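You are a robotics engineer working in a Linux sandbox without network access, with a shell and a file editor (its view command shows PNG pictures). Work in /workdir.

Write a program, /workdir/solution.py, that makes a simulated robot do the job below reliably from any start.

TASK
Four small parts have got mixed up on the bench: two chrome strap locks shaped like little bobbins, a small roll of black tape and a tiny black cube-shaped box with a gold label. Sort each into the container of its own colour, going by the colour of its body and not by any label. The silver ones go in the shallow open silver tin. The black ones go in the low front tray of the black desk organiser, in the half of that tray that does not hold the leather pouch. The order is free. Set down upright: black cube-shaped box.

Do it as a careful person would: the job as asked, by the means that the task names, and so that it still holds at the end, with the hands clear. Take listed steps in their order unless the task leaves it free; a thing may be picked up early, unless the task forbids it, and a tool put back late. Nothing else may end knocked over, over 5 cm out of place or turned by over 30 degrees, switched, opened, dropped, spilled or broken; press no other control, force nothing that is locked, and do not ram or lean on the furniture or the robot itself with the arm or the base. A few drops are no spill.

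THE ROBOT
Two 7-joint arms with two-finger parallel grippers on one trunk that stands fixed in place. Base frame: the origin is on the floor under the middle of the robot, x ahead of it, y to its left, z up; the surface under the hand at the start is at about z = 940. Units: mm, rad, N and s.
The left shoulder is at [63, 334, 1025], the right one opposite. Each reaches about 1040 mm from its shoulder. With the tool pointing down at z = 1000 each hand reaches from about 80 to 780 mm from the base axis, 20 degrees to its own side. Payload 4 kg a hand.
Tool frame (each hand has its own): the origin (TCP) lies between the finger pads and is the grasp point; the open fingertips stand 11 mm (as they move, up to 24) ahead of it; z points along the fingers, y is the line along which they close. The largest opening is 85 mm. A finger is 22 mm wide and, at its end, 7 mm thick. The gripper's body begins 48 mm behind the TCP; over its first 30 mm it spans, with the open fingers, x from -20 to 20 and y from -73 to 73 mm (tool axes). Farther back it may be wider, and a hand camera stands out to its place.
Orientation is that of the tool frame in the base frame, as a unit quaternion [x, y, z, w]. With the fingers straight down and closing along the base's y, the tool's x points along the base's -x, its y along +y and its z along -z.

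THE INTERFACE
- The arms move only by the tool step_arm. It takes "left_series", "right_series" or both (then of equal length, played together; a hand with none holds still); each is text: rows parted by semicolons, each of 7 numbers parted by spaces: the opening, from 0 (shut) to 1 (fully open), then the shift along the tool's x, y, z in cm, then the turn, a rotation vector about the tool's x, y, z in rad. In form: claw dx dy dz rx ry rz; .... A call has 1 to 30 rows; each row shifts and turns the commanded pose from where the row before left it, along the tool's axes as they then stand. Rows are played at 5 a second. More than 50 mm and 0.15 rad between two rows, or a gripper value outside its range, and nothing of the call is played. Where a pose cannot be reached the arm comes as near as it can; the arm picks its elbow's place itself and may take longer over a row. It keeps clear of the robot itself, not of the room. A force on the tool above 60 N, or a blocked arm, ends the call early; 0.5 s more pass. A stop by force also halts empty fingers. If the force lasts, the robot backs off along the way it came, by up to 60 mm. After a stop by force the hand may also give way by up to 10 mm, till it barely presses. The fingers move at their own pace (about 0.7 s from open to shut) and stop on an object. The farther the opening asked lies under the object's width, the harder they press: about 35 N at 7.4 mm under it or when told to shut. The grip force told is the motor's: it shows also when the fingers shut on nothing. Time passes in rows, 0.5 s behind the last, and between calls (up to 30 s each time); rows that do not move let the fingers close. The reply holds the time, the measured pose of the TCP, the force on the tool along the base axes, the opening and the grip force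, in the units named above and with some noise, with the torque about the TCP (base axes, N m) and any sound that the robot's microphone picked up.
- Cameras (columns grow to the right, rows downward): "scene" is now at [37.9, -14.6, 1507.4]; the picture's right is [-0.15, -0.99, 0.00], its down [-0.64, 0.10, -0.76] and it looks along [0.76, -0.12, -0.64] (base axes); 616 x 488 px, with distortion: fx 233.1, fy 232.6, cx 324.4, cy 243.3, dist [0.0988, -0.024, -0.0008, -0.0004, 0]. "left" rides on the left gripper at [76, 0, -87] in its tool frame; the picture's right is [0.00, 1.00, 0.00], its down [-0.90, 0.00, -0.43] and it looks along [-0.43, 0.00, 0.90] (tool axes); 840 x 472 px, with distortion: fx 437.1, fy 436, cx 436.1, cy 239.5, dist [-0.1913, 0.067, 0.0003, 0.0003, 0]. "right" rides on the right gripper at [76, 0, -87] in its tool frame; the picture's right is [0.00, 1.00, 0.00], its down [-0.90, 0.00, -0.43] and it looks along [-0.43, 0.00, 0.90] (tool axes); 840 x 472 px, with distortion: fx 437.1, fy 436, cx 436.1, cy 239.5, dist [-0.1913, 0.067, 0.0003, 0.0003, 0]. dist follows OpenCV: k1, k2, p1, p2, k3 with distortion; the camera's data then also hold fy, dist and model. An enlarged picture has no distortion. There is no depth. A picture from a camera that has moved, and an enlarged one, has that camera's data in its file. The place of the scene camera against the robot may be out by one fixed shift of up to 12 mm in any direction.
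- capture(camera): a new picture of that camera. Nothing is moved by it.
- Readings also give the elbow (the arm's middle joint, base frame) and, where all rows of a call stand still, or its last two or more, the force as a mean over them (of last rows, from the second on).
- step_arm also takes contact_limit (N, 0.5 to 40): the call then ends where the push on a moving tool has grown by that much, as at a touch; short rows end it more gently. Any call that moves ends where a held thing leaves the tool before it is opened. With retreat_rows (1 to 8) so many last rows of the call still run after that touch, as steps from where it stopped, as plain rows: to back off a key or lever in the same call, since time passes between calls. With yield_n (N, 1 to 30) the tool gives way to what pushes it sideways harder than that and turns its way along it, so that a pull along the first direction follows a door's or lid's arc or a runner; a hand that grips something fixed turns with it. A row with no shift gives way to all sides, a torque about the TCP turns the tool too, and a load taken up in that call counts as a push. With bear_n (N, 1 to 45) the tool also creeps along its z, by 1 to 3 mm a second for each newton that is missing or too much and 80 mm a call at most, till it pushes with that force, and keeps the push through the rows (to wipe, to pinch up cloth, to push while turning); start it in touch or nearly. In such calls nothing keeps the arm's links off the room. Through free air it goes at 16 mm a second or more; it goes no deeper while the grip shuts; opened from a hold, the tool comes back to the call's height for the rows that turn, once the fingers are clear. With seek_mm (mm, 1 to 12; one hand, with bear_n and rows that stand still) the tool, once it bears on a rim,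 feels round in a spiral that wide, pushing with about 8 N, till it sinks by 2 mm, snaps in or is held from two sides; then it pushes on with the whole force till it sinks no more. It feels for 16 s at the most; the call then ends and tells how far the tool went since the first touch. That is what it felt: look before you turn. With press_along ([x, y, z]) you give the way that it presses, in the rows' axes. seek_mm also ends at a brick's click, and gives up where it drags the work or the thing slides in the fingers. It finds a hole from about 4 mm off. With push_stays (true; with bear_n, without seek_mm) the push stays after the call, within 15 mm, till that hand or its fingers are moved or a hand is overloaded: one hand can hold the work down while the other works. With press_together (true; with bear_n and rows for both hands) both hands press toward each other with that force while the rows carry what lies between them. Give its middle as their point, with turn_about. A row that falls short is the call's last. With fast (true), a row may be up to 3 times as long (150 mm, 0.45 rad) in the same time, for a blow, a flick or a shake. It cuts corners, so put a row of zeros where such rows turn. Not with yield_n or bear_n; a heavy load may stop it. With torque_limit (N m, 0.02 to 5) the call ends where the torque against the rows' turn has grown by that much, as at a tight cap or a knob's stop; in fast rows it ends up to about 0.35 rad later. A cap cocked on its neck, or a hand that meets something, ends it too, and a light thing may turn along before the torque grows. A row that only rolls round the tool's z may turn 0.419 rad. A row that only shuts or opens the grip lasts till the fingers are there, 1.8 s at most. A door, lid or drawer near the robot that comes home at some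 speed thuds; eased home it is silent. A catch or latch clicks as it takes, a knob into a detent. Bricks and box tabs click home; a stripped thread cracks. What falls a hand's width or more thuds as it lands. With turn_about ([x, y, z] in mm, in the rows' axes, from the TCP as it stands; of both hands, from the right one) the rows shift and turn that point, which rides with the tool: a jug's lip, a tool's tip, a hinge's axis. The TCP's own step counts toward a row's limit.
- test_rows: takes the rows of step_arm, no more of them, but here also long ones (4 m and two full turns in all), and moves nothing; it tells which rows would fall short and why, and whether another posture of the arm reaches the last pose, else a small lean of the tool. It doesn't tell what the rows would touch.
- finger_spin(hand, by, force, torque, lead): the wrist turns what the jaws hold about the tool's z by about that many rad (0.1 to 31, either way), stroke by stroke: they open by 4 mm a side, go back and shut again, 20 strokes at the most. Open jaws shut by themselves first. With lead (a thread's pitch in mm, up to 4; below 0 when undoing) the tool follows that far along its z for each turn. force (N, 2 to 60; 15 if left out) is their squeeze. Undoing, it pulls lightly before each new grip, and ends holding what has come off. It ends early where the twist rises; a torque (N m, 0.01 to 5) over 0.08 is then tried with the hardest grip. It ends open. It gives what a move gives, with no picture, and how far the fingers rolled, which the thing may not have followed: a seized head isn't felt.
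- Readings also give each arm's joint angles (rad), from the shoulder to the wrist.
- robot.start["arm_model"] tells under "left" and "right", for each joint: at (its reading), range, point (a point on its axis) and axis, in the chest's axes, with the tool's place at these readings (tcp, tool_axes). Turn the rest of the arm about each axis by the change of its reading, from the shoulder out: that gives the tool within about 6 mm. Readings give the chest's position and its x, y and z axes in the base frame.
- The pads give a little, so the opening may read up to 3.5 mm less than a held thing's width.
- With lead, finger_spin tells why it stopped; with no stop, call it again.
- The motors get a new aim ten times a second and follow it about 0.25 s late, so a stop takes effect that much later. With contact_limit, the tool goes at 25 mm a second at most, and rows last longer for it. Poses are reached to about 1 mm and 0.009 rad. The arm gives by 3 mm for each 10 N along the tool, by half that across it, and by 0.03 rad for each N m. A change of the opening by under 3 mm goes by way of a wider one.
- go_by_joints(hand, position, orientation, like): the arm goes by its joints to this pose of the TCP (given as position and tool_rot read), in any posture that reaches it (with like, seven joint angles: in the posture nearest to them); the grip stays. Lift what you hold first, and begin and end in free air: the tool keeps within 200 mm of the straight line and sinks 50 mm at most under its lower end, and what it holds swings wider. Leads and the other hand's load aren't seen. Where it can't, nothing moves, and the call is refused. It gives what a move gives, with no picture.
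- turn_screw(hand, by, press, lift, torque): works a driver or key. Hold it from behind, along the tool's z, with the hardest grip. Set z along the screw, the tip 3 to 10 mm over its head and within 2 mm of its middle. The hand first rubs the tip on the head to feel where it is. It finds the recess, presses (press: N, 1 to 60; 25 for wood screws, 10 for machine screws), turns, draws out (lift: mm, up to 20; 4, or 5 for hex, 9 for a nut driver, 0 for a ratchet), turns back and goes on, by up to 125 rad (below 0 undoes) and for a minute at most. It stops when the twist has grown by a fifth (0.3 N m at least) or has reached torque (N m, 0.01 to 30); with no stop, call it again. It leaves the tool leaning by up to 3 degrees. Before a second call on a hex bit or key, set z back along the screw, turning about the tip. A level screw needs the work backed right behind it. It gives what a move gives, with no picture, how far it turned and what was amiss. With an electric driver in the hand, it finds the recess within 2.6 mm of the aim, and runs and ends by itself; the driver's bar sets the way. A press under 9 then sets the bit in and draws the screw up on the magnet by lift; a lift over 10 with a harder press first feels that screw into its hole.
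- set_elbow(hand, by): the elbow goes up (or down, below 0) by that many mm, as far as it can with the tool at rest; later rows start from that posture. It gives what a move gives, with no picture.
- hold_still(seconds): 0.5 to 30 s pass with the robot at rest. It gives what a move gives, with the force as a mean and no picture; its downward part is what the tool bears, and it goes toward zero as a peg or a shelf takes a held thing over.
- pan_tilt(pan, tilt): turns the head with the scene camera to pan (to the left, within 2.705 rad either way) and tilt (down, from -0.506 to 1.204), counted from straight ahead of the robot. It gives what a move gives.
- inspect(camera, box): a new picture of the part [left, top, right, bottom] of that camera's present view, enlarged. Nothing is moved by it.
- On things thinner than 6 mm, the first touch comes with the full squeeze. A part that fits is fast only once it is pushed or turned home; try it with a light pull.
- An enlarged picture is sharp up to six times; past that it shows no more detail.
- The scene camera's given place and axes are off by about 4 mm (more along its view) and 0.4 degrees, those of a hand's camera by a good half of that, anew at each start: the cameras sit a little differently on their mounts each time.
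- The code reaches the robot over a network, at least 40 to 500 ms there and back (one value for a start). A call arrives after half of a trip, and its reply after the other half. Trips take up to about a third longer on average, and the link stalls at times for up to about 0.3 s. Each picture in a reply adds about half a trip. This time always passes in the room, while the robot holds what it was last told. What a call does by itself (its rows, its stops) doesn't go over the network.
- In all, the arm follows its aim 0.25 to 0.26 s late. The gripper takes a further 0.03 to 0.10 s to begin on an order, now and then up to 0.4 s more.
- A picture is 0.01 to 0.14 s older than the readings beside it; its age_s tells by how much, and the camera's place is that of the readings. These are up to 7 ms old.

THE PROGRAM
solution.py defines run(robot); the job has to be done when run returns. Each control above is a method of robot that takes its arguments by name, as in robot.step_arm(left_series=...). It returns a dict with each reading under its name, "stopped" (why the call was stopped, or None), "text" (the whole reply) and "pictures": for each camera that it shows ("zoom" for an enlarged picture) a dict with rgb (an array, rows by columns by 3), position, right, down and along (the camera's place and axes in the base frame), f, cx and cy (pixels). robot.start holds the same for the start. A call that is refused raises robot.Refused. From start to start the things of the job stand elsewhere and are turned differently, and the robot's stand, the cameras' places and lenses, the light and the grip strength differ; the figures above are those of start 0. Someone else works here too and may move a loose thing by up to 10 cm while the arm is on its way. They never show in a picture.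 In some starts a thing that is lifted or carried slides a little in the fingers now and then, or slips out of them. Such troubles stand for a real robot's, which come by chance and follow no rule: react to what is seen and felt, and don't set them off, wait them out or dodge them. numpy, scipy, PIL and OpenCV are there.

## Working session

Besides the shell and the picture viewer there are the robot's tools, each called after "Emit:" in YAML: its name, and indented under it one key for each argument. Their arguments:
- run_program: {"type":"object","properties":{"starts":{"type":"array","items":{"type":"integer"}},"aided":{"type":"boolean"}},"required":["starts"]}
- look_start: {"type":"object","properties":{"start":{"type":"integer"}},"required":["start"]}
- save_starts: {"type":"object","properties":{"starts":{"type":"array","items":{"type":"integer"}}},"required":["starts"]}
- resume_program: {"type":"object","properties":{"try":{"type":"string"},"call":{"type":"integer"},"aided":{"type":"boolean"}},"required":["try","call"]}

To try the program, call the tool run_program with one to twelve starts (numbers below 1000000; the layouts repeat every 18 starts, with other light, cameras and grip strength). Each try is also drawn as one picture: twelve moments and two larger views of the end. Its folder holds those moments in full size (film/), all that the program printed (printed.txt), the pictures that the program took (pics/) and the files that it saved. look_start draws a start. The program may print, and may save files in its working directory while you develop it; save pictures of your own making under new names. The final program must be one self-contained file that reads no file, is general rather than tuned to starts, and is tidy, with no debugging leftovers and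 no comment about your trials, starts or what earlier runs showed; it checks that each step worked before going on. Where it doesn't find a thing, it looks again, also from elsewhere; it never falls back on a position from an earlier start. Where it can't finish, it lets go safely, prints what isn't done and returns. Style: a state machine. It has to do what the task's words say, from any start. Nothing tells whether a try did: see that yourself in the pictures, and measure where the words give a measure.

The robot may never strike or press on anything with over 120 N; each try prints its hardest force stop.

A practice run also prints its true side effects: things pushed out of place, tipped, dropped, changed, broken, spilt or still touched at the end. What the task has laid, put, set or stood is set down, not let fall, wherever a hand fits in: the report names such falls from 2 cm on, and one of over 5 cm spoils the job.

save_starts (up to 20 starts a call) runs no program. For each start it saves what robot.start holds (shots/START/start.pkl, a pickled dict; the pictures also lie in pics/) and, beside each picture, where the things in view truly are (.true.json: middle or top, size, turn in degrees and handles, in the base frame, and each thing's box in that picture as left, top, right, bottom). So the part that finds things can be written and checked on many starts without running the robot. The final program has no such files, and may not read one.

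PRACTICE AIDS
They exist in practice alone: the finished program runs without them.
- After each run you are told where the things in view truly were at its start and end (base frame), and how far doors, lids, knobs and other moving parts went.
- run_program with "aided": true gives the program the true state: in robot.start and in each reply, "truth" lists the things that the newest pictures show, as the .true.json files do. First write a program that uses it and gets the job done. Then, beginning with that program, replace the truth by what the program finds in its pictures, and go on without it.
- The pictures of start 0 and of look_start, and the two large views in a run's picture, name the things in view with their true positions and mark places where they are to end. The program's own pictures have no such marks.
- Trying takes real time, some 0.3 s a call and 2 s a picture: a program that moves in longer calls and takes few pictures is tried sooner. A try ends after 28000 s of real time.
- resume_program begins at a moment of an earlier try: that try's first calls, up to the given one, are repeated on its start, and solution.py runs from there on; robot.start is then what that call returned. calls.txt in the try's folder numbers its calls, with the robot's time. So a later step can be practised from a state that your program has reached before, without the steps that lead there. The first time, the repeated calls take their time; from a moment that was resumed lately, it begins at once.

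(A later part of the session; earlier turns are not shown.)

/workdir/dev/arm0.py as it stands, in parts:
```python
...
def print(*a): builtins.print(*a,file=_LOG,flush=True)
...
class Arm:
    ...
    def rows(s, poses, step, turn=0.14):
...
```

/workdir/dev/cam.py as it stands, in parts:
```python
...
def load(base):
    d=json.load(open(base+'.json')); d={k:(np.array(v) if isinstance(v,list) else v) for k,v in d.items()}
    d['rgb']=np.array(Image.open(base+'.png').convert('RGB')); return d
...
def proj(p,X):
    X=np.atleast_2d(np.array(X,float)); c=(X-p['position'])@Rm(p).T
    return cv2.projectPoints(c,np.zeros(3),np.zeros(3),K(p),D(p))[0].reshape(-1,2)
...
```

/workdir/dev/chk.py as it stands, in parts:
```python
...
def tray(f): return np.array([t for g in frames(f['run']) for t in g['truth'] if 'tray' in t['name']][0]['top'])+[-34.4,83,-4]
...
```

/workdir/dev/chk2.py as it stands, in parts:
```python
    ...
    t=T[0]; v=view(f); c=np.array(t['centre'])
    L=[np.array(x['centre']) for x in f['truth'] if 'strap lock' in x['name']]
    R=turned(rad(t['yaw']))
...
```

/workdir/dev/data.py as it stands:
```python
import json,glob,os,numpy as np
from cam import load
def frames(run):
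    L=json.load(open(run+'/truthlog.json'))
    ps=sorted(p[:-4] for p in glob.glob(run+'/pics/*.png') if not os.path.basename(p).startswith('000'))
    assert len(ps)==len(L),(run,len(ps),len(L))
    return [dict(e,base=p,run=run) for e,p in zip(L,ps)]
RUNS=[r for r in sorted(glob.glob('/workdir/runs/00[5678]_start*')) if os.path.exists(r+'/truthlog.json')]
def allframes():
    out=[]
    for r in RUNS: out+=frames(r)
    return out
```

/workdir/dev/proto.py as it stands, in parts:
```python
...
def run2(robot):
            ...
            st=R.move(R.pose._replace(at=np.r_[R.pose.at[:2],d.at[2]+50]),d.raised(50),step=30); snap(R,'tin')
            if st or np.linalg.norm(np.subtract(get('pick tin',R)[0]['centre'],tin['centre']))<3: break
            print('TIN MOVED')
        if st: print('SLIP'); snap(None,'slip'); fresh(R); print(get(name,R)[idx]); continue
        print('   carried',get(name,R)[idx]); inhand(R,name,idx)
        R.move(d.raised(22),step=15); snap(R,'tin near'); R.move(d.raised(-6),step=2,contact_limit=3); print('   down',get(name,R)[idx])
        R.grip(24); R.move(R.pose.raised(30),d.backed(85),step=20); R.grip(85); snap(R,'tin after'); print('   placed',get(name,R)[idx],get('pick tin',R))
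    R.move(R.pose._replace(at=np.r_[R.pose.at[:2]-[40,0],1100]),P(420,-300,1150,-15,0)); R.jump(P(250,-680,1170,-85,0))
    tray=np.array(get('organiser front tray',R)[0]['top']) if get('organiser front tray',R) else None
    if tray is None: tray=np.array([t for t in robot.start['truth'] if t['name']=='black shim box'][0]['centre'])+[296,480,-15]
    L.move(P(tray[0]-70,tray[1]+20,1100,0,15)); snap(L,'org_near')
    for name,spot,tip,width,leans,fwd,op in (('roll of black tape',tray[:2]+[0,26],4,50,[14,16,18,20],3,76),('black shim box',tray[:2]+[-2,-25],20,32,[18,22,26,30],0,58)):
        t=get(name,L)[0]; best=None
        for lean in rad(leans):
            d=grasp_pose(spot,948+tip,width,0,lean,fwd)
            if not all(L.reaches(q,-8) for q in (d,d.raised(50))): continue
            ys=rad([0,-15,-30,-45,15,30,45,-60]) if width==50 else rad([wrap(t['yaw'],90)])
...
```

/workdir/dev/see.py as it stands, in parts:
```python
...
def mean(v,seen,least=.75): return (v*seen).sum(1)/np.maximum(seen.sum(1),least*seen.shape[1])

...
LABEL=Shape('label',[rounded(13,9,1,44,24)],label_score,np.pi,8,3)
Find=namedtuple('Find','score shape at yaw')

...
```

View /tmp/a.png

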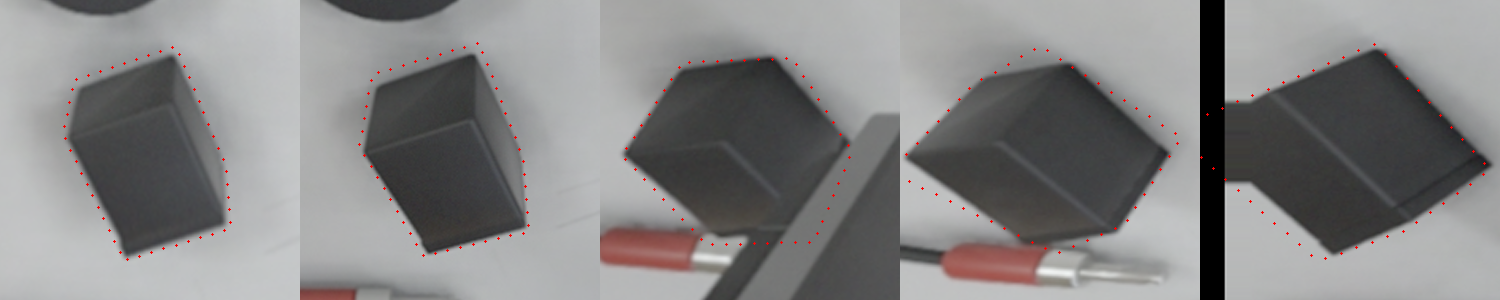

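```bash
mkdir -p /workdir/src && cd /workdir/src && cat > a_head.py <<'EOF'
"""Sort the strap locks into the tin, and the tape and the box into the organiser's front tray.

Things are found by fitting their outlines to the hand cameras' pictures. A state machine
(class Job) takes one part at a time through approach, grasp, carry, set down and verify.
Lengths are in mm and angles in rad, in the robot's base frame.
"""
from collections import Counter, namedtuple
from enum import Enum, auto
from functools import partial

import cv2
import numpy as np
from scipy.spatial.transform import Rotation

BENCH = 940.0
UP = np.array([0.0, 0.0, 1.0])
rad = np.radians


# ---------------------------------------------------------------- geometry

def wrap(angle, period=2 * np.pi):
    return (angle + period / 2) % period - period / 2


def ramp(value, zero, one):
    """0 at `zero`, 1 at `one`, linear in between."""
    return np.clip((value - zero) / (one - zero), 0, 1)


def apart(a, b):
    """Distance between two points as seen from above."""
    return float(np.hypot(a[0] - b[0], a[1] - b[1]))


def turned(yaw):
    c, s = np.cos(yaw), np.sin(yaw)
    return np.array([[c, -s, 0], [s, c, 0], [0, 0, 1]])


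def block(xs, ys, zs):
    """All points with these coordinates."""
    return np.stack(np.meshgrid(xs, ys, zs, indexing='ij'), -1).reshape(-1, 3).astype(float)


def grid(half, step):
    """A level square of offsets round the origin."""
    line = np.arange(-half, half + step / 2, step)
    return block(line, line, [0])


def rings(radius, *heights):
    angles = np.arange(24) * np.pi / 12
    return np.vstack([np.c_[radius * np.cos(angles), radius * np.sin(angles), np.full(24, z)]
                      for z in heights])


def spaced(corners, count):
    """Evenly spaced points along a closed polygon."""
    corners = np.vstack([corners, corners[:1]])
    run = np.r_[0, np.cumsum(np.linalg.norm(np.diff(corners, axis=0), axis=1))]
    stops = np.arange(count) * run[-1] / count
    return np.column_stack([np.interp(stops, run, column) for column in corners.T])


def oblong(half_x, half_y, radius, height, count):
    """A level loop in the form of a rectangle with round corners."""
    corner = rings(radius, height)
    return spaced(corner + np.sign(corner.round(6)) * [half_x - radius, half_y - radius, 0], count)


def toppled(pieces, angle):
    """A model after falling over toward its x axis."""
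    middle = UP * np.vstack(pieces)[:, 2].max() / 2
    pieces = [Rotation.from_rotvec([0, angle, 0]).apply(piece - middle) for piece in pieces]
    return [piece - UP * np.vstack(pieces)[:, 2].min() for piece in pieces]


def tip_ahead(opening):
    """How far the fingertips stand ahead of the TCP; the fingers swing on parallel links."""
    return np.sqrt(57.15 ** 2 - (opening / 2 - 5.4) ** 2) - 32.4


class Pose(namedtuple('Pose', 'at yaw lean')):
    """A hand pose with the fingers closing along a level line.

    With yaw and lean 0 they point down and close along y; lean swings them toward the yaw.
    """

    @property
    def axes(self):
        c, s = np.cos(self.lean), np.sin(self.lean)
        return turned(self.yaw) @ np.array([[-c, 0, s], [0, 1, 0], [-s, 0, -c]])

    def moved(self, shift):
        return self._replace(at=self.at + shift)

    def raised(self, distance):
        return self.moved(UP * distance)

    def backed(self, distance):
        return self.moved(-self.axes[:, 2] * distance)

    def toward(self, goal, step, turn):
        """Poses on the straight way to goal, at most `step` and `turn` apart."""
        count = np.ceil(max(1, np.linalg.norm(goal.at - self.at) / step,
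                            np.hypot(goal.yaw - self.yaw, goal.lean - self.lean) / turn))
        return [Pose(*(a + (b - a) * k for a, b in zip(self, goal)))
                for k in np.arange(1, count + 1) / count]


def pose_at(x, y, z, yaw_degrees, lean_degrees):
    return Pose(np.array([x, y, z], float), rad(yaw_degrees), rad(lean_degrees))


EOF
cat > b_see.py <<'EOF'
# ---------------------------------------------------------------- seeing

class View:
    """A hand camera's picture, freed of distortion, and the layers that the scores read.

    clear:  1 where the picture shows the room, 0 outside it and on the hand or its load
    tone:   log brightness, 0 on the bare bench
    warmth: log of red over blue, 0 on the bare bench
    tint:   strength of any colour
    busy:   strength of fine detail
    """

    def __init__(self, picture, hand, opening, loaded):
        axes = np.array([picture['right'], picture['down'], picture['along']], float)
        self.eye, self.along, self.f = np.array(picture['position'], float), axes[2], picture['f']
        lens = np.array([[self.f, 0, picture['cx']], [0, picture['fy'], picture['cy']], [0, 0, 1]])
        rgb = np.asarray(picture['rgb'], np.float32)
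        height, width = rgb.shape[:2]
        wider = lens + [[0, 0, width // 10], [0, 0, height // 10], [0, 0, 0]]
        maps = cv2.initUndistortRectifyMap(lens, np.array(picture['dist'], float), None, wider,
                                           (width + width // 5, height + height // 5), cv2.CV_32FC1)
        self.matrix = wider @ np.c_[axes, -axes @ self.eye]
        self.clear = cv2.remap(np.ones((height, width), np.float32), *maps, cv2.INTER_NEAREST)
        self._hide_hand(hand, opening, loaded)

        rgb = self._blur(cv2.remap(rgb, *maps, cv2.INTER_LINEAR, borderMode=cv2.BORDER_REPLICATE), 0.8)
        logs = np.log(rgb / self._bench_colour(rgb) + 0.04).astype(np.float32)
        self.tone = logs.mean(2)
        self.warmth = logs[..., 0] - logs[..., 2]
        self.tint = np.ptp(self._blur(logs, 1.5), axis=2)
        self.busy = self._blur(abs(self.tone - self._blur(self.tone, 2)), 1.2)
        self._edges = {}

    @staticmethod
    def _blur(layer, sigma):
        return cv2.GaussianBlur(layer, (0, 0), sigma)

    def _hide_hand(self, hand, opening, loaded):
        gap = opening / 2
        pad = block((-12, 12), (gap - 1, gap + 13), (-14, tip_ahead(opening) + 1))
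        links = np.vstack([block((-12, 12), (gap, gap + 20), [-2]),
                           block((-17, 17), (gap - 1, gap + 35), [-22]),
                           block((-20, 20), (gap / 2, 64), [-48])])
        solids = [solid * [1, side, 1] for solid in (pad, links) for side in (1, -1)]
        if loaded:
            solids.append(block((-gap - 4, gap + 4), (-gap - 4, gap + 4), (0, 52)))
        for solid in solids:
            hull = cv2.convexHull(self.project(hand.at + solid @ hand.axes.T))
            cv2.fillConvexPoly(self.clear, hull.astype(np.int32), 0)

    def _bench_colour(self, rgb):
        """The bench is the light, colourless part of the picture."""
        pixels = rgb[self.clear > 0][::17]
        colour = np.ptp(pixels, axis=1) / (pixels.mean(1) + 1)
        grey = pixels[colour <= max(0.27, np.percentile(colour, 20))]
        return np.median(grey[grey.mean(1) >= 0.55 * np.percentile(grey.mean(1), 95)], axis=0) + 1

    def project(self, points):
        seen = points @ self.matrix[:, :3].T + self.matrix[:, 3]
        return (seen[..., :2] / np.maximum(seen[..., 2:], 1)).astype(np.float32)

    @staticmethod
    def read(layer, pixels):
        """A layer's values at a table of pixel places."""
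        return cv2.remap(layer, pixels.astype(np.float32), None, cv2.INTER_LINEAR)

    def slant(self, points):
        """Tangent of the angle between the line of sight and the vertical."""
        offset = points - self.eye
        return np.hypot(offset[..., 0], offset[..., 1]) / -offset[..., 2]

    def loop(self, points):
        """Pixel places and outward normals of a level loop."""
        return self._with_normals(self.project(points), (1, -1))

    def outline(self, points, count):
        """Pixel places and outward normals along the silhouette of a convex solid."""
        return self._with_normals(spaced(cv2.convexHull(self.project(points))[:, 0], count), (-1, 1))

    @staticmethod
    def _with_normals(pixels, handed):
        normals = (np.roll(pixels, 1, 0) - np.roll(pixels, -1, 0))[:, ::-1] * handed
        return pixels, normals / (np.hypot(*normals.T)[:, None] + 1e-6)

    def aligned(self, pixels, normals, blur, faint):
        """1 where a clear edge has these normals, 0 where there is none, -1 where one crosses."""
        blur = max(round(blur), 0.7)
        if blur not in self._edges:
            gx, gy = (cv2.Sobel(self.tone, -1, *order, scale=1 / 8) for order in ((1, 0), (0, 1)))
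            self._edges[blur] = self._blur(np.dstack([gx * gx - gy * gy, 2 * gx * gy, gx * gx + gy * gy]), blur)
        straight, diagonal, strength = np.moveaxis(self.read(self._edges[blur], pixels), -1, 0)
        x, y = normals.T
        return (straight * (x * x - y * y) + diagonal * 2 * x * y) / (strength + faint ** 2)

    def bare(self, pixels):
        """1 where the picture shows bare bench."""
        return (ramp(self.read(self.tone, pixels), -1.1, -0.7) * ramp(self.read(self.tint, pixels), 0.3, 0.15)
                * ramp(self.read(self.busy, pixels), 0.05, 0.02))


# A score tells, from 0 to 1, how well a model fits a view. It takes the model's pieces in the
# base frame, and tries them at many shifts (in pixels) at once. `px` is the size of a
# millimetre in pixels; `slack` is how many millimetres an edge may be off.

def saturate(value, half):
    value = np.maximum(value, 0)
    return value / (value + half)


def mean_seen(values, seen, least):
    """Mean over the points in view; it falls off when less than the share `least` is in view."""
    return (values * seen).sum(1) / np.maximum(seen.sum(1), least * seen.shape[1])


def all_round(values, seen, least, sectors=8):
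    """Like mean_seen, but low unless all stretches of the outline agree."""
    values, seen = (a.reshape(len(a), sectors, -1).mean(2) for a in (values * seen, seen))
    missing = np.sqrt(mean_seen((1 - values / (seen + 1e-3)) ** 2, seen, 0.01))
    return np.maximum(1 - missing, 0) * ramp(seen.mean(1), least - 0.25, least)


def surroundings(view, pieces, shifts, px):
    """The share of bare bench just outside a model's silhouette."""
    pixels, normals = view.outline(np.vstack(pieces), 24)
    near, far = (pixels + normals * (gap * px + 3) + shifts for gap in (2, 6))
    even = ramp(abs(view.read(view.tone, near) - view.read(view.tone, far)), 0.45, 0.2)
    grey = ramp(view.read(view.tint, near), 0.3, 0.15)
    return mean_seen(view.bare(far) * even * grey, view.read(view.clear, near) * view.read(view.clear, far), 0.4)


def edge_score(view, pieces, shifts, px, slack):
    """Edges along level loops, whatever lies behind them."""
    pixels, normals = map(np.vstack, zip(*map(view.loop, pieces)))
    pixels = pixels + shifts
    return all_round(view.aligned(pixels, normals, slack * px / 3, 0.02), view.read(view.clear, pixels), 0.8)


def dark_score(view, pieces, shifts, px, slack, count=48):
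    """A black silhouette before something lighter."""
    pixels, normals = view.outline(pieces[0], count)
    inner, outer = (pixels + normals * gap * px + shifts for gap in (-slack, slack))
    tone = view.read(view.tone, inner)
    black = ramp(tone, -0.45, -0.95) * ramp(view.read(view.tint, inner), 0.6, 0.35)
    contrast = saturate(view.read(view.tone, outer) - tone, 0.3)
    return mean_seen(black * contrast, view.read(view.clear, inner) * view.read(view.clear, outer), 0.75)


def box_score(view, pieces, shifts, px, slack):
    """A black box that shows gold where the lid faces the camera, and none on its base."""
    _, lid, base = pieces
    axis, sight = lid.mean(0) - base.mean(0), view.eye - lid.mean(0)
    facing = axis @ sight / np.linalg.norm(axis) / np.linalg.norm(sight)
    pixels = view.project(lid if facing > 0 else base) + shifts
    gold = ramp(view.read(view.warmth, pixels), 0.08, 0.16) * ramp(view.read(view.tone, pixels), -1.5, -1.1)
    wrong = mean_seen(abs(gold - (facing > 0)), view.read(view.clear, pixels), 0.5)
    return dark_score(view, pieces, shifts, px, slack) * (1 - 0.5 * wrong * ramp(abs(facing), 0.1, 0.3))


def label_score(view, pieces, shifts, px, slack):
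    """The gold label on the box's black lid."""
    pixels, normals = view.loop(pieces[0])
    inner, outer = (pixels + normals * gap * px + shifts for gap in (-slack, slack))
    contrast = saturate(view.read(view.tone, inner) - view.read(view.tone, outer), 0.3)
    return all_round(contrast * ramp(view.read(view.warmth, inner), 0, 0.12), view.read(view.clear, inner), 0.9)


def chrome_score(view, pieces, shifts, px, slack):
    """Glinting edges all round each piece."""
    score = 1
    for piece in pieces:
        pixels, normals = view.outline(piece, 16)
        pixels = pixels + shifts
        edges = view.aligned(pixels, normals, slack * px / 3, 0.02)
        glints = saturate(view.read(view.busy, pixels - normals * px) - 0.008, 0.015)
        score = score * all_round(0.7 * edges + 0.3 * glints, view.read(view.clear, pixels), 0.9, 4)
    return score ** (1 / len(pieces))


def lock_score(view, pieces, shifts, px, slack):
    """A chrome thing that is neither black nor coloured, alone on the bench."""
    inner = np.vstack([p - n * px for p, n in (view.outline(piece, 16) for piece in pieces)]) + shifts
    tone, tint = np.sort(view.read(view.tone, inner)), np.sort(view.read(view.tint, inner))
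    darkest, middle = tone[:, 3], tone[:, 16]
    silver = ramp(middle - darkest, 1.1, 0.7) * ramp(middle, -1.2, -0.8) * ramp(tint[:, -5], 0.7, 0.45)
    alone = ramp(surroundings(view, pieces, shifts, px), 0.2, 0.8)
    return chrome_score(view, pieces, shifts, px, slack) * silver * alone


def tin_score(view, pieces, shifts, px, slack):
    """A sharp grey rim round a smooth floor; the far wall is darker than the bench behind it."""
    pixels, normals = view.loop(pieces[0])
    far_side = ((pixels - view.project(pieces[1])) * normals).sum(1) > 0
    floor = (pixels + pixels.mean(0)) / 2 + shifts
    inner, outer = (pixels + normals * gap * px + shifts for gap in (-slack, slack))
    tone = view.read(view.tone, inner)
    step = view.read(view.tone, outer) - tone
    rim = (np.maximum(view.aligned(pixels + shifts, normals, slack * px / 3, 0.04), 0)
           * np.where(far_side, 0.6 + 0.4 * step / (abs(step) + 0.1), 0.8)
           * ramp(tone, -2.1, -1.7) * ramp(view.read(view.tint, inner), 0.6, 0.4))
    rim = all_round(rim, view.read(view.clear, inner) * view.read(view.clear, outer), 0.55)
    tone = view.read(view.tone, floor)
    smooth = mean_seen(ramp(abs(tone - np.roll(tone, 1, 1)), 0.2, 0.08), view.read(view.clear, floor), 0.1)
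    return rim * ramp(smooth, 0.3, 0.7) * (0.7 + 0.3 * surroundings(view, pieces, shifts, px))


class Grip(namedtuple('Grip', 'widths opening tip ahead leans every')):
    """How a part is taken: the range of widths it may read, the opening before the grasp, the
    fingertips' height above its foot and their place ahead of its middle, the leans that suit
    it (degrees), and the angle between two yaws at which the fingers fit it."""


class Shape(namedtuple('Shape', 'kind pieces score least step span turns grip lying', defaults=(None, False))):
    """A thing in one stance: its model, the score and the least of it that counts, the search
    step, and the span of yaws that is tried in so many turns."""

    @property
    def height(self):
        return max(piece[:, 2].max() for piece in self.pieces)

    @property
    def radius(self):
        return max(np.hypot(*piece.T[:2]).max() for piece in self.pieces)


LOCKS, TAPE, BOX, TIN, TRAY = 'strap lock', 'roll of tape', 'box', 'tin', 'organiser'

LOCK_GRIP = Grip((9, 26), 40, 9, 0, (0, 8, 16, 24, 32), rad(15))
TAPE_GRIP = Grip((45, 53), 76, 4, 3, (14, 17, 20), rad(15))
BOX_GRIP = Grip((28, 36), 58, 20, 0, (18, 22, 26, 30), rad(90))

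BOX_MODEL = [block((-15.6, 15.6), (-15.6, 15.6), (0, 43.5))] + [
    block((-6, 0, 6), (-6, 0, 6), [z]) for z in (43.5, 0)]

STANDING_LOCK = Shape(LOCKS, [rings(9, 0.5, 5.5), rings(5.4, 22.5, 23.3)], lock_score, 0.44, 2, 0, 1, LOCK_GRIP)
LYING_LOCK = Shape(LOCKS, toppled([rings(9, 0, 5.5), rings(6, 5.5, 23.5)], rad(99)), lock_score, 0.4, 2,
                   2 * np.pi, 8, LOCK_GRIP._replace(tip=2, opening=44, every=np.pi), True)
LOCKS_IN_TIN = [shape._replace(score=chrome_score, least=0.45) for shape in (STANDING_LOCK, LYING_LOCK)]
FLAT_TAPE = Shape(TAPE, [rings(25, 0, 18)], dark_score, 0.6, 4, 0, 1, TAPE_GRIP)
TAPE_FACE = Shape(TAPE, [rings(25, 18), rings(11, 18)], edge_score, 0.52, 3, 0, 1, TAPE_GRIP)
STANDING_BOX = Shape(BOX, BOX_MODEL, box_score, 0.55, 4, np.pi / 2, 4, BOX_GRIP)
BOX_LABEL = Shape(BOX, [oblong(13, 9, 1, 44, 24)], label_score, 0.58, 3, np.pi, 8, BOX_GRIP)
LYING_BOX = Shape(BOX, toppled(BOX_MODEL, rad(90)), box_score, 0.55, 4, 2 * np.pi, 16,
                  BOX_GRIP._replace(tip=5, leans=(0, 10, 20), every=np.pi), True)
OPEN_TIN = Shape(TIN, [oblong(41.5, 29, 10, z, 48) for z in (19, 0)], tin_score, 0.5, 4, np.pi, 14)
FRONT_TRAY = Shape(TRAY, [block((0, 64), (-156, 156), (0, 49))], partial(dark_score, count=120), 0.38, 4,
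                   rad(24), 6)

STANCES = {LOCKS: [STANDING_LOCK, LYING_LOCK], TAPE: [FLAT_TAPE, TAPE_FACE],
           BOX: [STANDING_BOX, BOX_LABEL, LYING_BOX], TIN: [OPEN_TIN]}


class Find(namedtuple('Find', 'score shape at yaw')):
    """A shape at a place; `at` is its foot."""

    def place(self, local):
        return self.at + np.asarray(local, float) @ turned(self.yaw).T

    def local(self, point):
        return (point - self.at) @ turned(self.yaw)

    @property
    def good(self):
        return self.score >= self.shape.least

    @property
    def merit(self):
        """From one side a lying thing can look like a standing one, which is the likelier."""
        return self.score - 0.08 * self.shape.lying


def best_fit(view, shape, at, yaws, offsets, slack):
    middle = at + UP * np.vstack(shape.pieces)[:, 2].mean()
    shifts = (view.project(middle + offsets) - view.project(middle))[:, None]
    px = view.f / max((middle - view.eye) @ view.along, 50)
    scores = np.array([shape.score(view, [at + piece @ turned(yaw).T for piece in shape.pieces], shifts, px, slack)
                       for yaw in yaws])
    turn, offset = np.unravel_index(scores.argmax(), scores.shape)
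    return Find(float(scores[turn, offset]), shape, at + offsets[offset], yaws[turn])


def refine(view, find):
    """The best fit within a few millimetres and degrees of an earlier find."""
    shape = find.shape
    fan = np.linspace(-0.65, 0.65, 5) * shape.span / shape.turns if shape.span else np.zeros(1)
    for scale, slack in ((1, 2.5), (0.5, 1.8), (0.2, 1.6)):
        step = shape.step * scale / 2
        find = best_fit(view, shape, find.at, find.yaw + fan * scale, grid(3 * step, step), slack)
    return find


def distinct(finds, gap=18):
    """The finds, best first, without those that repeat a better one."""
    kept = []
    for find in sorted(finds, key=lambda find: -find.merit):
        if all(apart(find.at, other.at) > gap for other in kept):
            kept.append(find)
    return kept


def search(view, shape, centre, half):
    """The best fits of a shape in a square round `centre`."""
    cells = centre + grid(max(half - 20, 0), 40)
    detail = cv2.dilate(view.busy * view.clear, np.ones((61, 61), np.uint8))
    cells = cells[(view.read(detail, view.project(cells + UP * 15)[None])[0] > 0.025) & (view.slant(cells) < 1.9)]
    yaws = (np.arange(shape.turns) - shape.turns // 2) * shape.span / shape.turns
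    rough = [best_fit(view, shape, cell, yaws, grid(20, shape.step), 3) for cell in cells]
    return distinct(refine(view, find) for find in sorted(rough, key=lambda find: -find.score)[:6])


def confirmed(views, find):
    """A find scored by its two best views, so that a likeness from one side does not count."""
    body = find.place(np.vstack(find.shape.pieces))
    fits = [refine(view, find) for view in views
            if view.read(view.clear, view.project(body)[None]).mean() > 0.9 and view.slant(find.at) < 1.5]
    fits = sorted(fits, key=lambda fit: -fit.score)[:2]
    if not fits:
        return find._replace(score=0.8 * find.score)
    return fits[0]._replace(score=(fits[0].score + max(fits[-1].score, 0.6 * fits[0].score)) / 2)


class BenchMap:
    """Where the bench has been seen bare, in square cells."""

    CELL = 4
    XS, YS = np.arange(100, 960, CELL), np.arange(-640, 340, CELL)

    def __init__(self):
        self.points = block(self.XS, self.YS, [BENCH]).reshape(len(self.XS), len(self.YS), 3)
        self.bare = np.zeros(self.points.shape[:2], bool)

    def add(self, view):
        pixels = view.project(self.points)
        self.bare |= (view.bare(pixels) * view.read(view.clear, pixels) > 0.6) & (view.slant(self.points) < 1.3)

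    def room(self, things, taken):
        """For each cell the distance to the nearest obstacle, once `taken` is out of the way."""
        def under(find, margin):
            return np.linalg.norm(self.points[..., :2] - find.at[:2], axis=2) < find.shape.radius + margin

        bare = self.bare | under(taken, 8)
        for thing in things:
            bare &= ~under(thing, 0)
        return cv2.distanceTransform(np.pad(bare, 1).astype(np.uint8), cv2.DIST_L2, 5)[1:-1, 1:-1] * self.CELL

    def lookup(self, room, points):
        cells = ((points[:, :2] - self.points[0, 0, :2]) / self.CELL).round().astype(int)
        return room[tuple(np.clip(cells, 0, np.array(room.shape) - 1).T)]


EOF
cat > c_arm.py <<'EOF'
# ---------------------------------------------------------------- moving

class Setback(Exception):
    """A step did not go as planned."""


class Arm:
    """One arm, moved through lists of poses."""

    FULL_OPENING = 85.0
    TRAVEL_HEIGHT = BENCH + 185

    def __init__(self, robot, side, ready, parked):
        self.robot, self.side, self.ready, self.parked = robot, side, ready, parked
        self.sign = 1 if side == 'left' else -1
        model = robot.start['arm_model'][side]
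        shoulder, elbow, wrist = np.array(model['point'])[[1, 3, 5]]
        self.shoulder = shoulder + robot.start['chest position']
        self.upper, self.fore, self.hand = np.linalg.norm(
            [elbow - shoulder, wrist - elbow, model['tcp'] - wrist], axis=1)
        self.opening = self.FULL_OPENING
        self.trail = []
        self._read(robot.start, 0.0)
        self._aim_here()

    def _read(self, reply, yaw_near):
        self.axes = Rotation.from_quat(reply[f'{self.side}_tool_rot']).as_matrix()
        yaw = yaw_near + wrap(np.arctan2(-self.axes[0, 1], self.axes[1, 1]) - yaw_near)
        lean = np.arctan2(-self.axes[2, 0], -self.axes[2, 2])
        self.pose = Pose(np.array(reply[f'{self.side}_position'], float), yaw, lean)
        self.width = reply[f'{self.side}_gripper_width']
        self.holds = self.width > 5 and reply[f'{self.side}_gripper_force'] > 5

    def _aim_here(self):
        """Rows count from the commanded pose, which is kept here as a place and axes."""
        self.aim = self.pose.at, self.axes

    def _joints(self, pose):
        """The joint angles that reach a pose with the elbow up, and the wrist's place from the shoulder."""
        _, closing, fingers = pose.axes.T
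        wrist = pose.at - self.hand * fingers - self.shoulder
        span, azimuth = np.linalg.norm(wrist), np.arctan2(wrist[1], wrist[0])
        rise = np.arccos(np.clip((self.upper ** 2 + span ** 2 - self.fore ** 2) / (2 * self.upper * span), -1, 1))
        pitch = np.arccos(wrist[2] / span) - rise
        upper = turned(azimuth) @ [np.sin(pitch), 0, np.cos(pitch)]
        fore = wrist - self.upper * upper
        fore /= np.linalg.norm(fore)
        hinge = np.cross(fore, fingers)
        twist = np.arctan2(np.cross(closing, hinge) @ fingers, closing @ hinge)
        twist = self.sign * (pose.yaw - azimuth + wrap(twist - pose.yaw + azimuth))
        elbow, bend = np.arccos(np.clip([upper @ fore, fore @ fingers], -1, 1))
        return np.array([-self.sign * azimuth, pitch, 0, elbow, 0, bend, np.pi - twist]), wrist

    def reaches(self, *poses, swivel=False):
        """Whether the poses are within easy reach; with `swivel` the elbow may help the wrist to roll."""
        for pose in poses:
            joints, wrist = self._joints(pose)
            if not (275 < np.linalg.norm(wrist) < 727 and np.hypot(*wrist[:2]) > 110 and joints[5] < 2
                    and rad(-150) < joints[6] < rad(188 if swivel else 170)):
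                return False
        return True

    def within_reach(self, pose):
        """The pose, leaning further if the arm needs that."""
        leaning = [pose._replace(lean=pose.lean + rad(more)) for more in range(0, 19, 2)]
        return next((each for each in leaning if self.reaches(each, swivel=True)), pose)

    def vantage(self, point):
        """A pose from which the camera sees a point of the bench, or None."""
        azimuth = np.arctan2(*(point - self.shoulder)[1::-1])
        poses = (Pose(point, azimuth + self.sign * rad(turn), rad(lean)).backed(170 / np.cos(rad(lean)))
                 for lean in (0, 10, 20, 30) for turn in (15, 45, 90))
        return next((pose for pose in poses if self.reaches(pose)), None)

    def move(self, *poses, step=45, touch=None):
        """Go through the poses. With `touch` (N), stop at a touch and tell whether there was one."""
        path = [self.pose._replace(at=self.aim[0])]
        for pose in poses:
            path += path[-1].toward(pose, step, 0.13)
        limit = {'contact_limit': touch} if touch else {}
        for first in range(1, len(path), 30):
            part = path[first:first + 30]
            reply = self.robot.step_arm(**self._series(part), **limit)
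            here = np.array(reply[f'{self.side}_position'])
            misses = np.linalg.norm([pose.at for pose in part] - here, axis=1)
            arrived = not reply['stopped'] and misses[-1] < 10
            last = len(part) - 1 if arrived else misses.argmin()
            self._read(reply, part[last].yaw)
            self.trail += part[:last + 1]
            if not arrived or abs(self.pose.yaw - part[-1].yaw) > 0.1:
                self._aim_here()
                if touch and 'as was asked' in (reply['stopped'] or ''):
                    return True
                raise Setback(reply['stopped'] or f'the {self.side} arm fell short')
            self._aim_between(part[-1])
        return False

    def _aim_between(self, goal):
        """Trust the commanded pose more than the noisy reading, without drifting off it."""
        error = Rotation.from_matrix(goal.axes.T @ self.axes).as_rotvec()
        self.aim = goal.at + 0.2 * (self.pose.at - goal.at), goal.axes @ Rotation.from_rotvec(0.2 * error).as_matrix()

    def _series(self, poses):
        (at, axes), rows = self.aim, []
        for pose in poses:
            turn = Rotation.from_matrix(axes.T @ pose.axes).as_rotvec()
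            rows.append([self.opening / self.FULL_OPENING, *(axes.T @ (pose.at - at) / 10), *turn])
            at, axes = pose.at, pose.axes
        return {f'{self.side}_series': '; '.join(' '.join(f'{value:.5f}' for value in row) for row in rows)}

    def _drawn_back(self, pose):
        """The pose drawn back along the fingers toward the travel height, as far as the arm reaches."""
        while pose.at[2] < self.TRAVEL_HEIGHT and self.reaches(pose.backed(10), swivel=True):
            pose = pose.backed(10)
        return pose

    def travel(self, pose, opening=FULL_OPENING):
        """Take the empty hand up, over and down to a pose."""
        if self.is_parked and self.parked is not self.ready:
            self.swing(self.ready)
        self.opening = opening
        self.move(self._drawn_back(self.pose), self._drawn_back(pose), pose)

    def swing(self, pose):
        """Go to a pose high over the bench by the joints, which also sets the posture right."""
        like = np.clip(self._joints(pose)[0], -3.04, 3.04)
        try:
            reply = self.robot.go_by_joints(hand=self.side, position=pose.at.tolist(), like=like.tolist(),
                                            orientation=Rotation.from_matrix(pose.axes).as_quat().tolist())
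        except self.robot.Refused:
            self.move(pose)
            return
        self._read(reply, pose.yaw)
        self._aim_here()
        if reply['stopped']:
            raise Setback(reply['stopped'])

    @property
    def is_parked(self):
        return np.linalg.norm(self.pose.at - self.parked.at) < 20

    def park(self):
        if not self.is_parked:
            self.travel(self.ready)
        if not self.is_parked:
            self.swing(self.parked)

    def grip(self, opening):
        """Set the fingers, wait for them and read the hand."""
        self.opening = float(np.clip(opening, 0, self.FULL_OPENING))
        row = f'{self.opening / self.FULL_OPENING:.4f} 0 0 0 0 0 0'
        self._read(self.robot.step_arm(**{f'{self.side}_series': row}), self.pose.yaw)

    def look(self):
        picture = self.robot.capture(camera=self.side)['pictures'][self.side]
        return View(picture, self.pose, self.width, self.holds)


EOF
cd ../dev && cat > evn.py <<'EOF'
import sys,time,importlib.util,os
from data import *
from cam import load
import cv2; cv2.setNumThreads(1)
src=''.join(open('/workdir/src/'+n).read() for n in sorted(os.listdir('/workdir/src')) if n.endswith('.py'))
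exec(src)
np.set_printoptions(suppress=True,precision=2,linewidth=200)
def view(f):
    at,yaw,lean,w=f['pose']; held=f['tag'].startswith(('held','tin','before','over')) and f['tag']!='tin after'
    return View(load(f['base']),Pose(np.array(at),yaw,lean),min(w,85),held)
NAMES={LOCKS:'chrome strap lock',TAPE:'roll of black tape',BOX:'black shim box',TIN:'pick tin'}
EOF
cat > evs.py <<'EOF'
from evn import *
from multiprocessing import Pool
def job(r):
    fs=[f for f in frames(r) if f['tag'].startswith('survey')]
    if not fs: return ''
    V=[view(f) for f in fs]; o=r[-11:]; t0=time.time()
    for sh in (OPEN_TIN,FLAT_TAPE,STANDING_BOX,STANDING_LOCK):
        F=distinct(confirmed(V,f) for f in distinct(f for v in V for f in search(v,sh,np.array([520,-180,BENCH]),400))[:8])
        if sh is OPEN_TIN: tin=F[0]
        if sh is STANDING_LOCK: F=[f for f in F if (abs(tin.local(f.at))[:2]>[46,34]).any()]
        T=[t['centre'] for f in fs for t in f['truth'] if t['name']==NAMES[sh.kind]]
        o+=' | '+' '.join(f"{f.score:.2f}"+(f"({e:.0f})" if e<20 else 'x') for f in F[:3 if sh.kind==LOCKS else 2] for e in [min(apart(f.at,t) for t in T)])
    return o+f' {time.time()-t0:.0f}s'
if __name__=='__main__':
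    v=view(frames(RUNS[0])[1])
    for nm,(uv,n) in (('loop',v.loop(OPEN_TIN.pieces[0]+[300,-200,940])),('ring',v.loop(rings(9,3)+[300,-200,940])),('outline',v.outline(rings(9,3)+[300,-200,940],16))): print(nm,'outward',((uv-uv.mean(0))*n).sum(1).min()>0)
    for o in Pool(2).map(job,RUNS): print(o)
EOF
python3 evs.py
```

```text
loop outward True
ring outward True
outline outward True
/005_start0 | 0.68(3) 0.45x | 0.80(3) 0.37x | 0.79(3) 0.33x | 0.53(3) 0.51(5) 0.30x 18s
/006_start1 | 0.74(3) 0.44x | 0.75(3) 0.35x | 0.73(3) 0.29x | 0.63(4) 0.54(2) 0.31x 20s
/006_start2 | 0.71(4) 0.37x | 0.79(3) 0.33x | 0.75(2) 0.38x | 0.60(2) 0.55(4) 0.30x 16s
/006_start3 | 0.76(4) 0.33x | 0.78(2) 0.32x | 0.77(2) 0.36x | 0.58(4) 0.55(5) 0.27x 24s
/006_start4 | 0.79(4) 0.44x | 0.78(3) 0.36x | 0.77(3) 0.32x | 0.61(4) 0.59(2) 0.31x 22s
/006_start5 | 0.74(4) 0.45x | 0.80(2) 0.44x | 0.79(1) 0.35x | 0.61(3) 0.59(3) 0.30x 18s
/006_start6 | 0.78(5) 0.45x | 0.79(5) 0.38x | 0.81(4) 0.36x | 0.59(5) 0.58(4) 0.27x 17s
/006_start7 | 0.71(3) 0.44x | 0.79(1) 0.33x | 0.79(0) 0.37x | 0.62(1) 0.58(3) 0.28x 17s
/006_start8 | 0.71(0) 0.45x | 0.76(1) 0.35x | 0.76(1) 0.35x | 0.60(0) 0.54(1) 0.30x 16s
/006_start9 | 0.77(1) 0.45x | 0.75(1) 0.43x | 0.78(2) 0.34x | 0.63(1) 0.57(2) 0.31x 18s
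007_start10 | 0.80(2) 0.46x | 0.81(3) 0.37x | 0.80(3) 0.35x | 0.64(4) 0.63(3) 0.32x 14s
007_start11 | 0.76(3) 0.45x | 0.77(2) 0.38x | 0.74(1) 0.31x | 0.55(4) 0.50(2) 0.30x 15s
007_start12 | 0.71(1) 0.45x | 0.78(0) 0.38x | 0.77(1) 0.29x | 0.60(1) 0.52(4) 0.28x 19s
007_start13 | 0.82(1) 0.44x | 0.79(1) 0.37x | 0.77(1) 0.32x | 0.58(2) 0.57(1) 0.31x 19s
007_start14 | 0.74(3) 0.43x | 0.75(2) 0.35x | 0.76(2) 0.32x | 0.56(2) 0.45(2) 0.28x 16s
007_start15 | 0.63(4) 0.40x | 0.80(5) 0.37x | 0.77(4) 0.27x | 0.58(6) 0.57(3) 0.35x 17s
007_start16 | 0.59(3) 0.40x | 0.75(2) 0.37x | 0.73(2) 0.27x | 0.59(1) 0.56(1) 0.27x 16s
007_start17 | 0.78(2) 0.46x | 0.79(1) 0.41x | 0.79(1) 0.35x | 0.61(2) 0.60(2) 0.30x 17s
007_start21 | 0.75(2) 0.45x | 0.81(2) 0.35x | 0.80(3) 0.31x | 0.62(3) 0.60(2) 0.28x 20s
007_start22 | 0.78(5) 0.43x | 0.75(5) 0.34x | 0.74(3) 0.34x | 0.59(5) 0.57(3) 0.31x 19s
```

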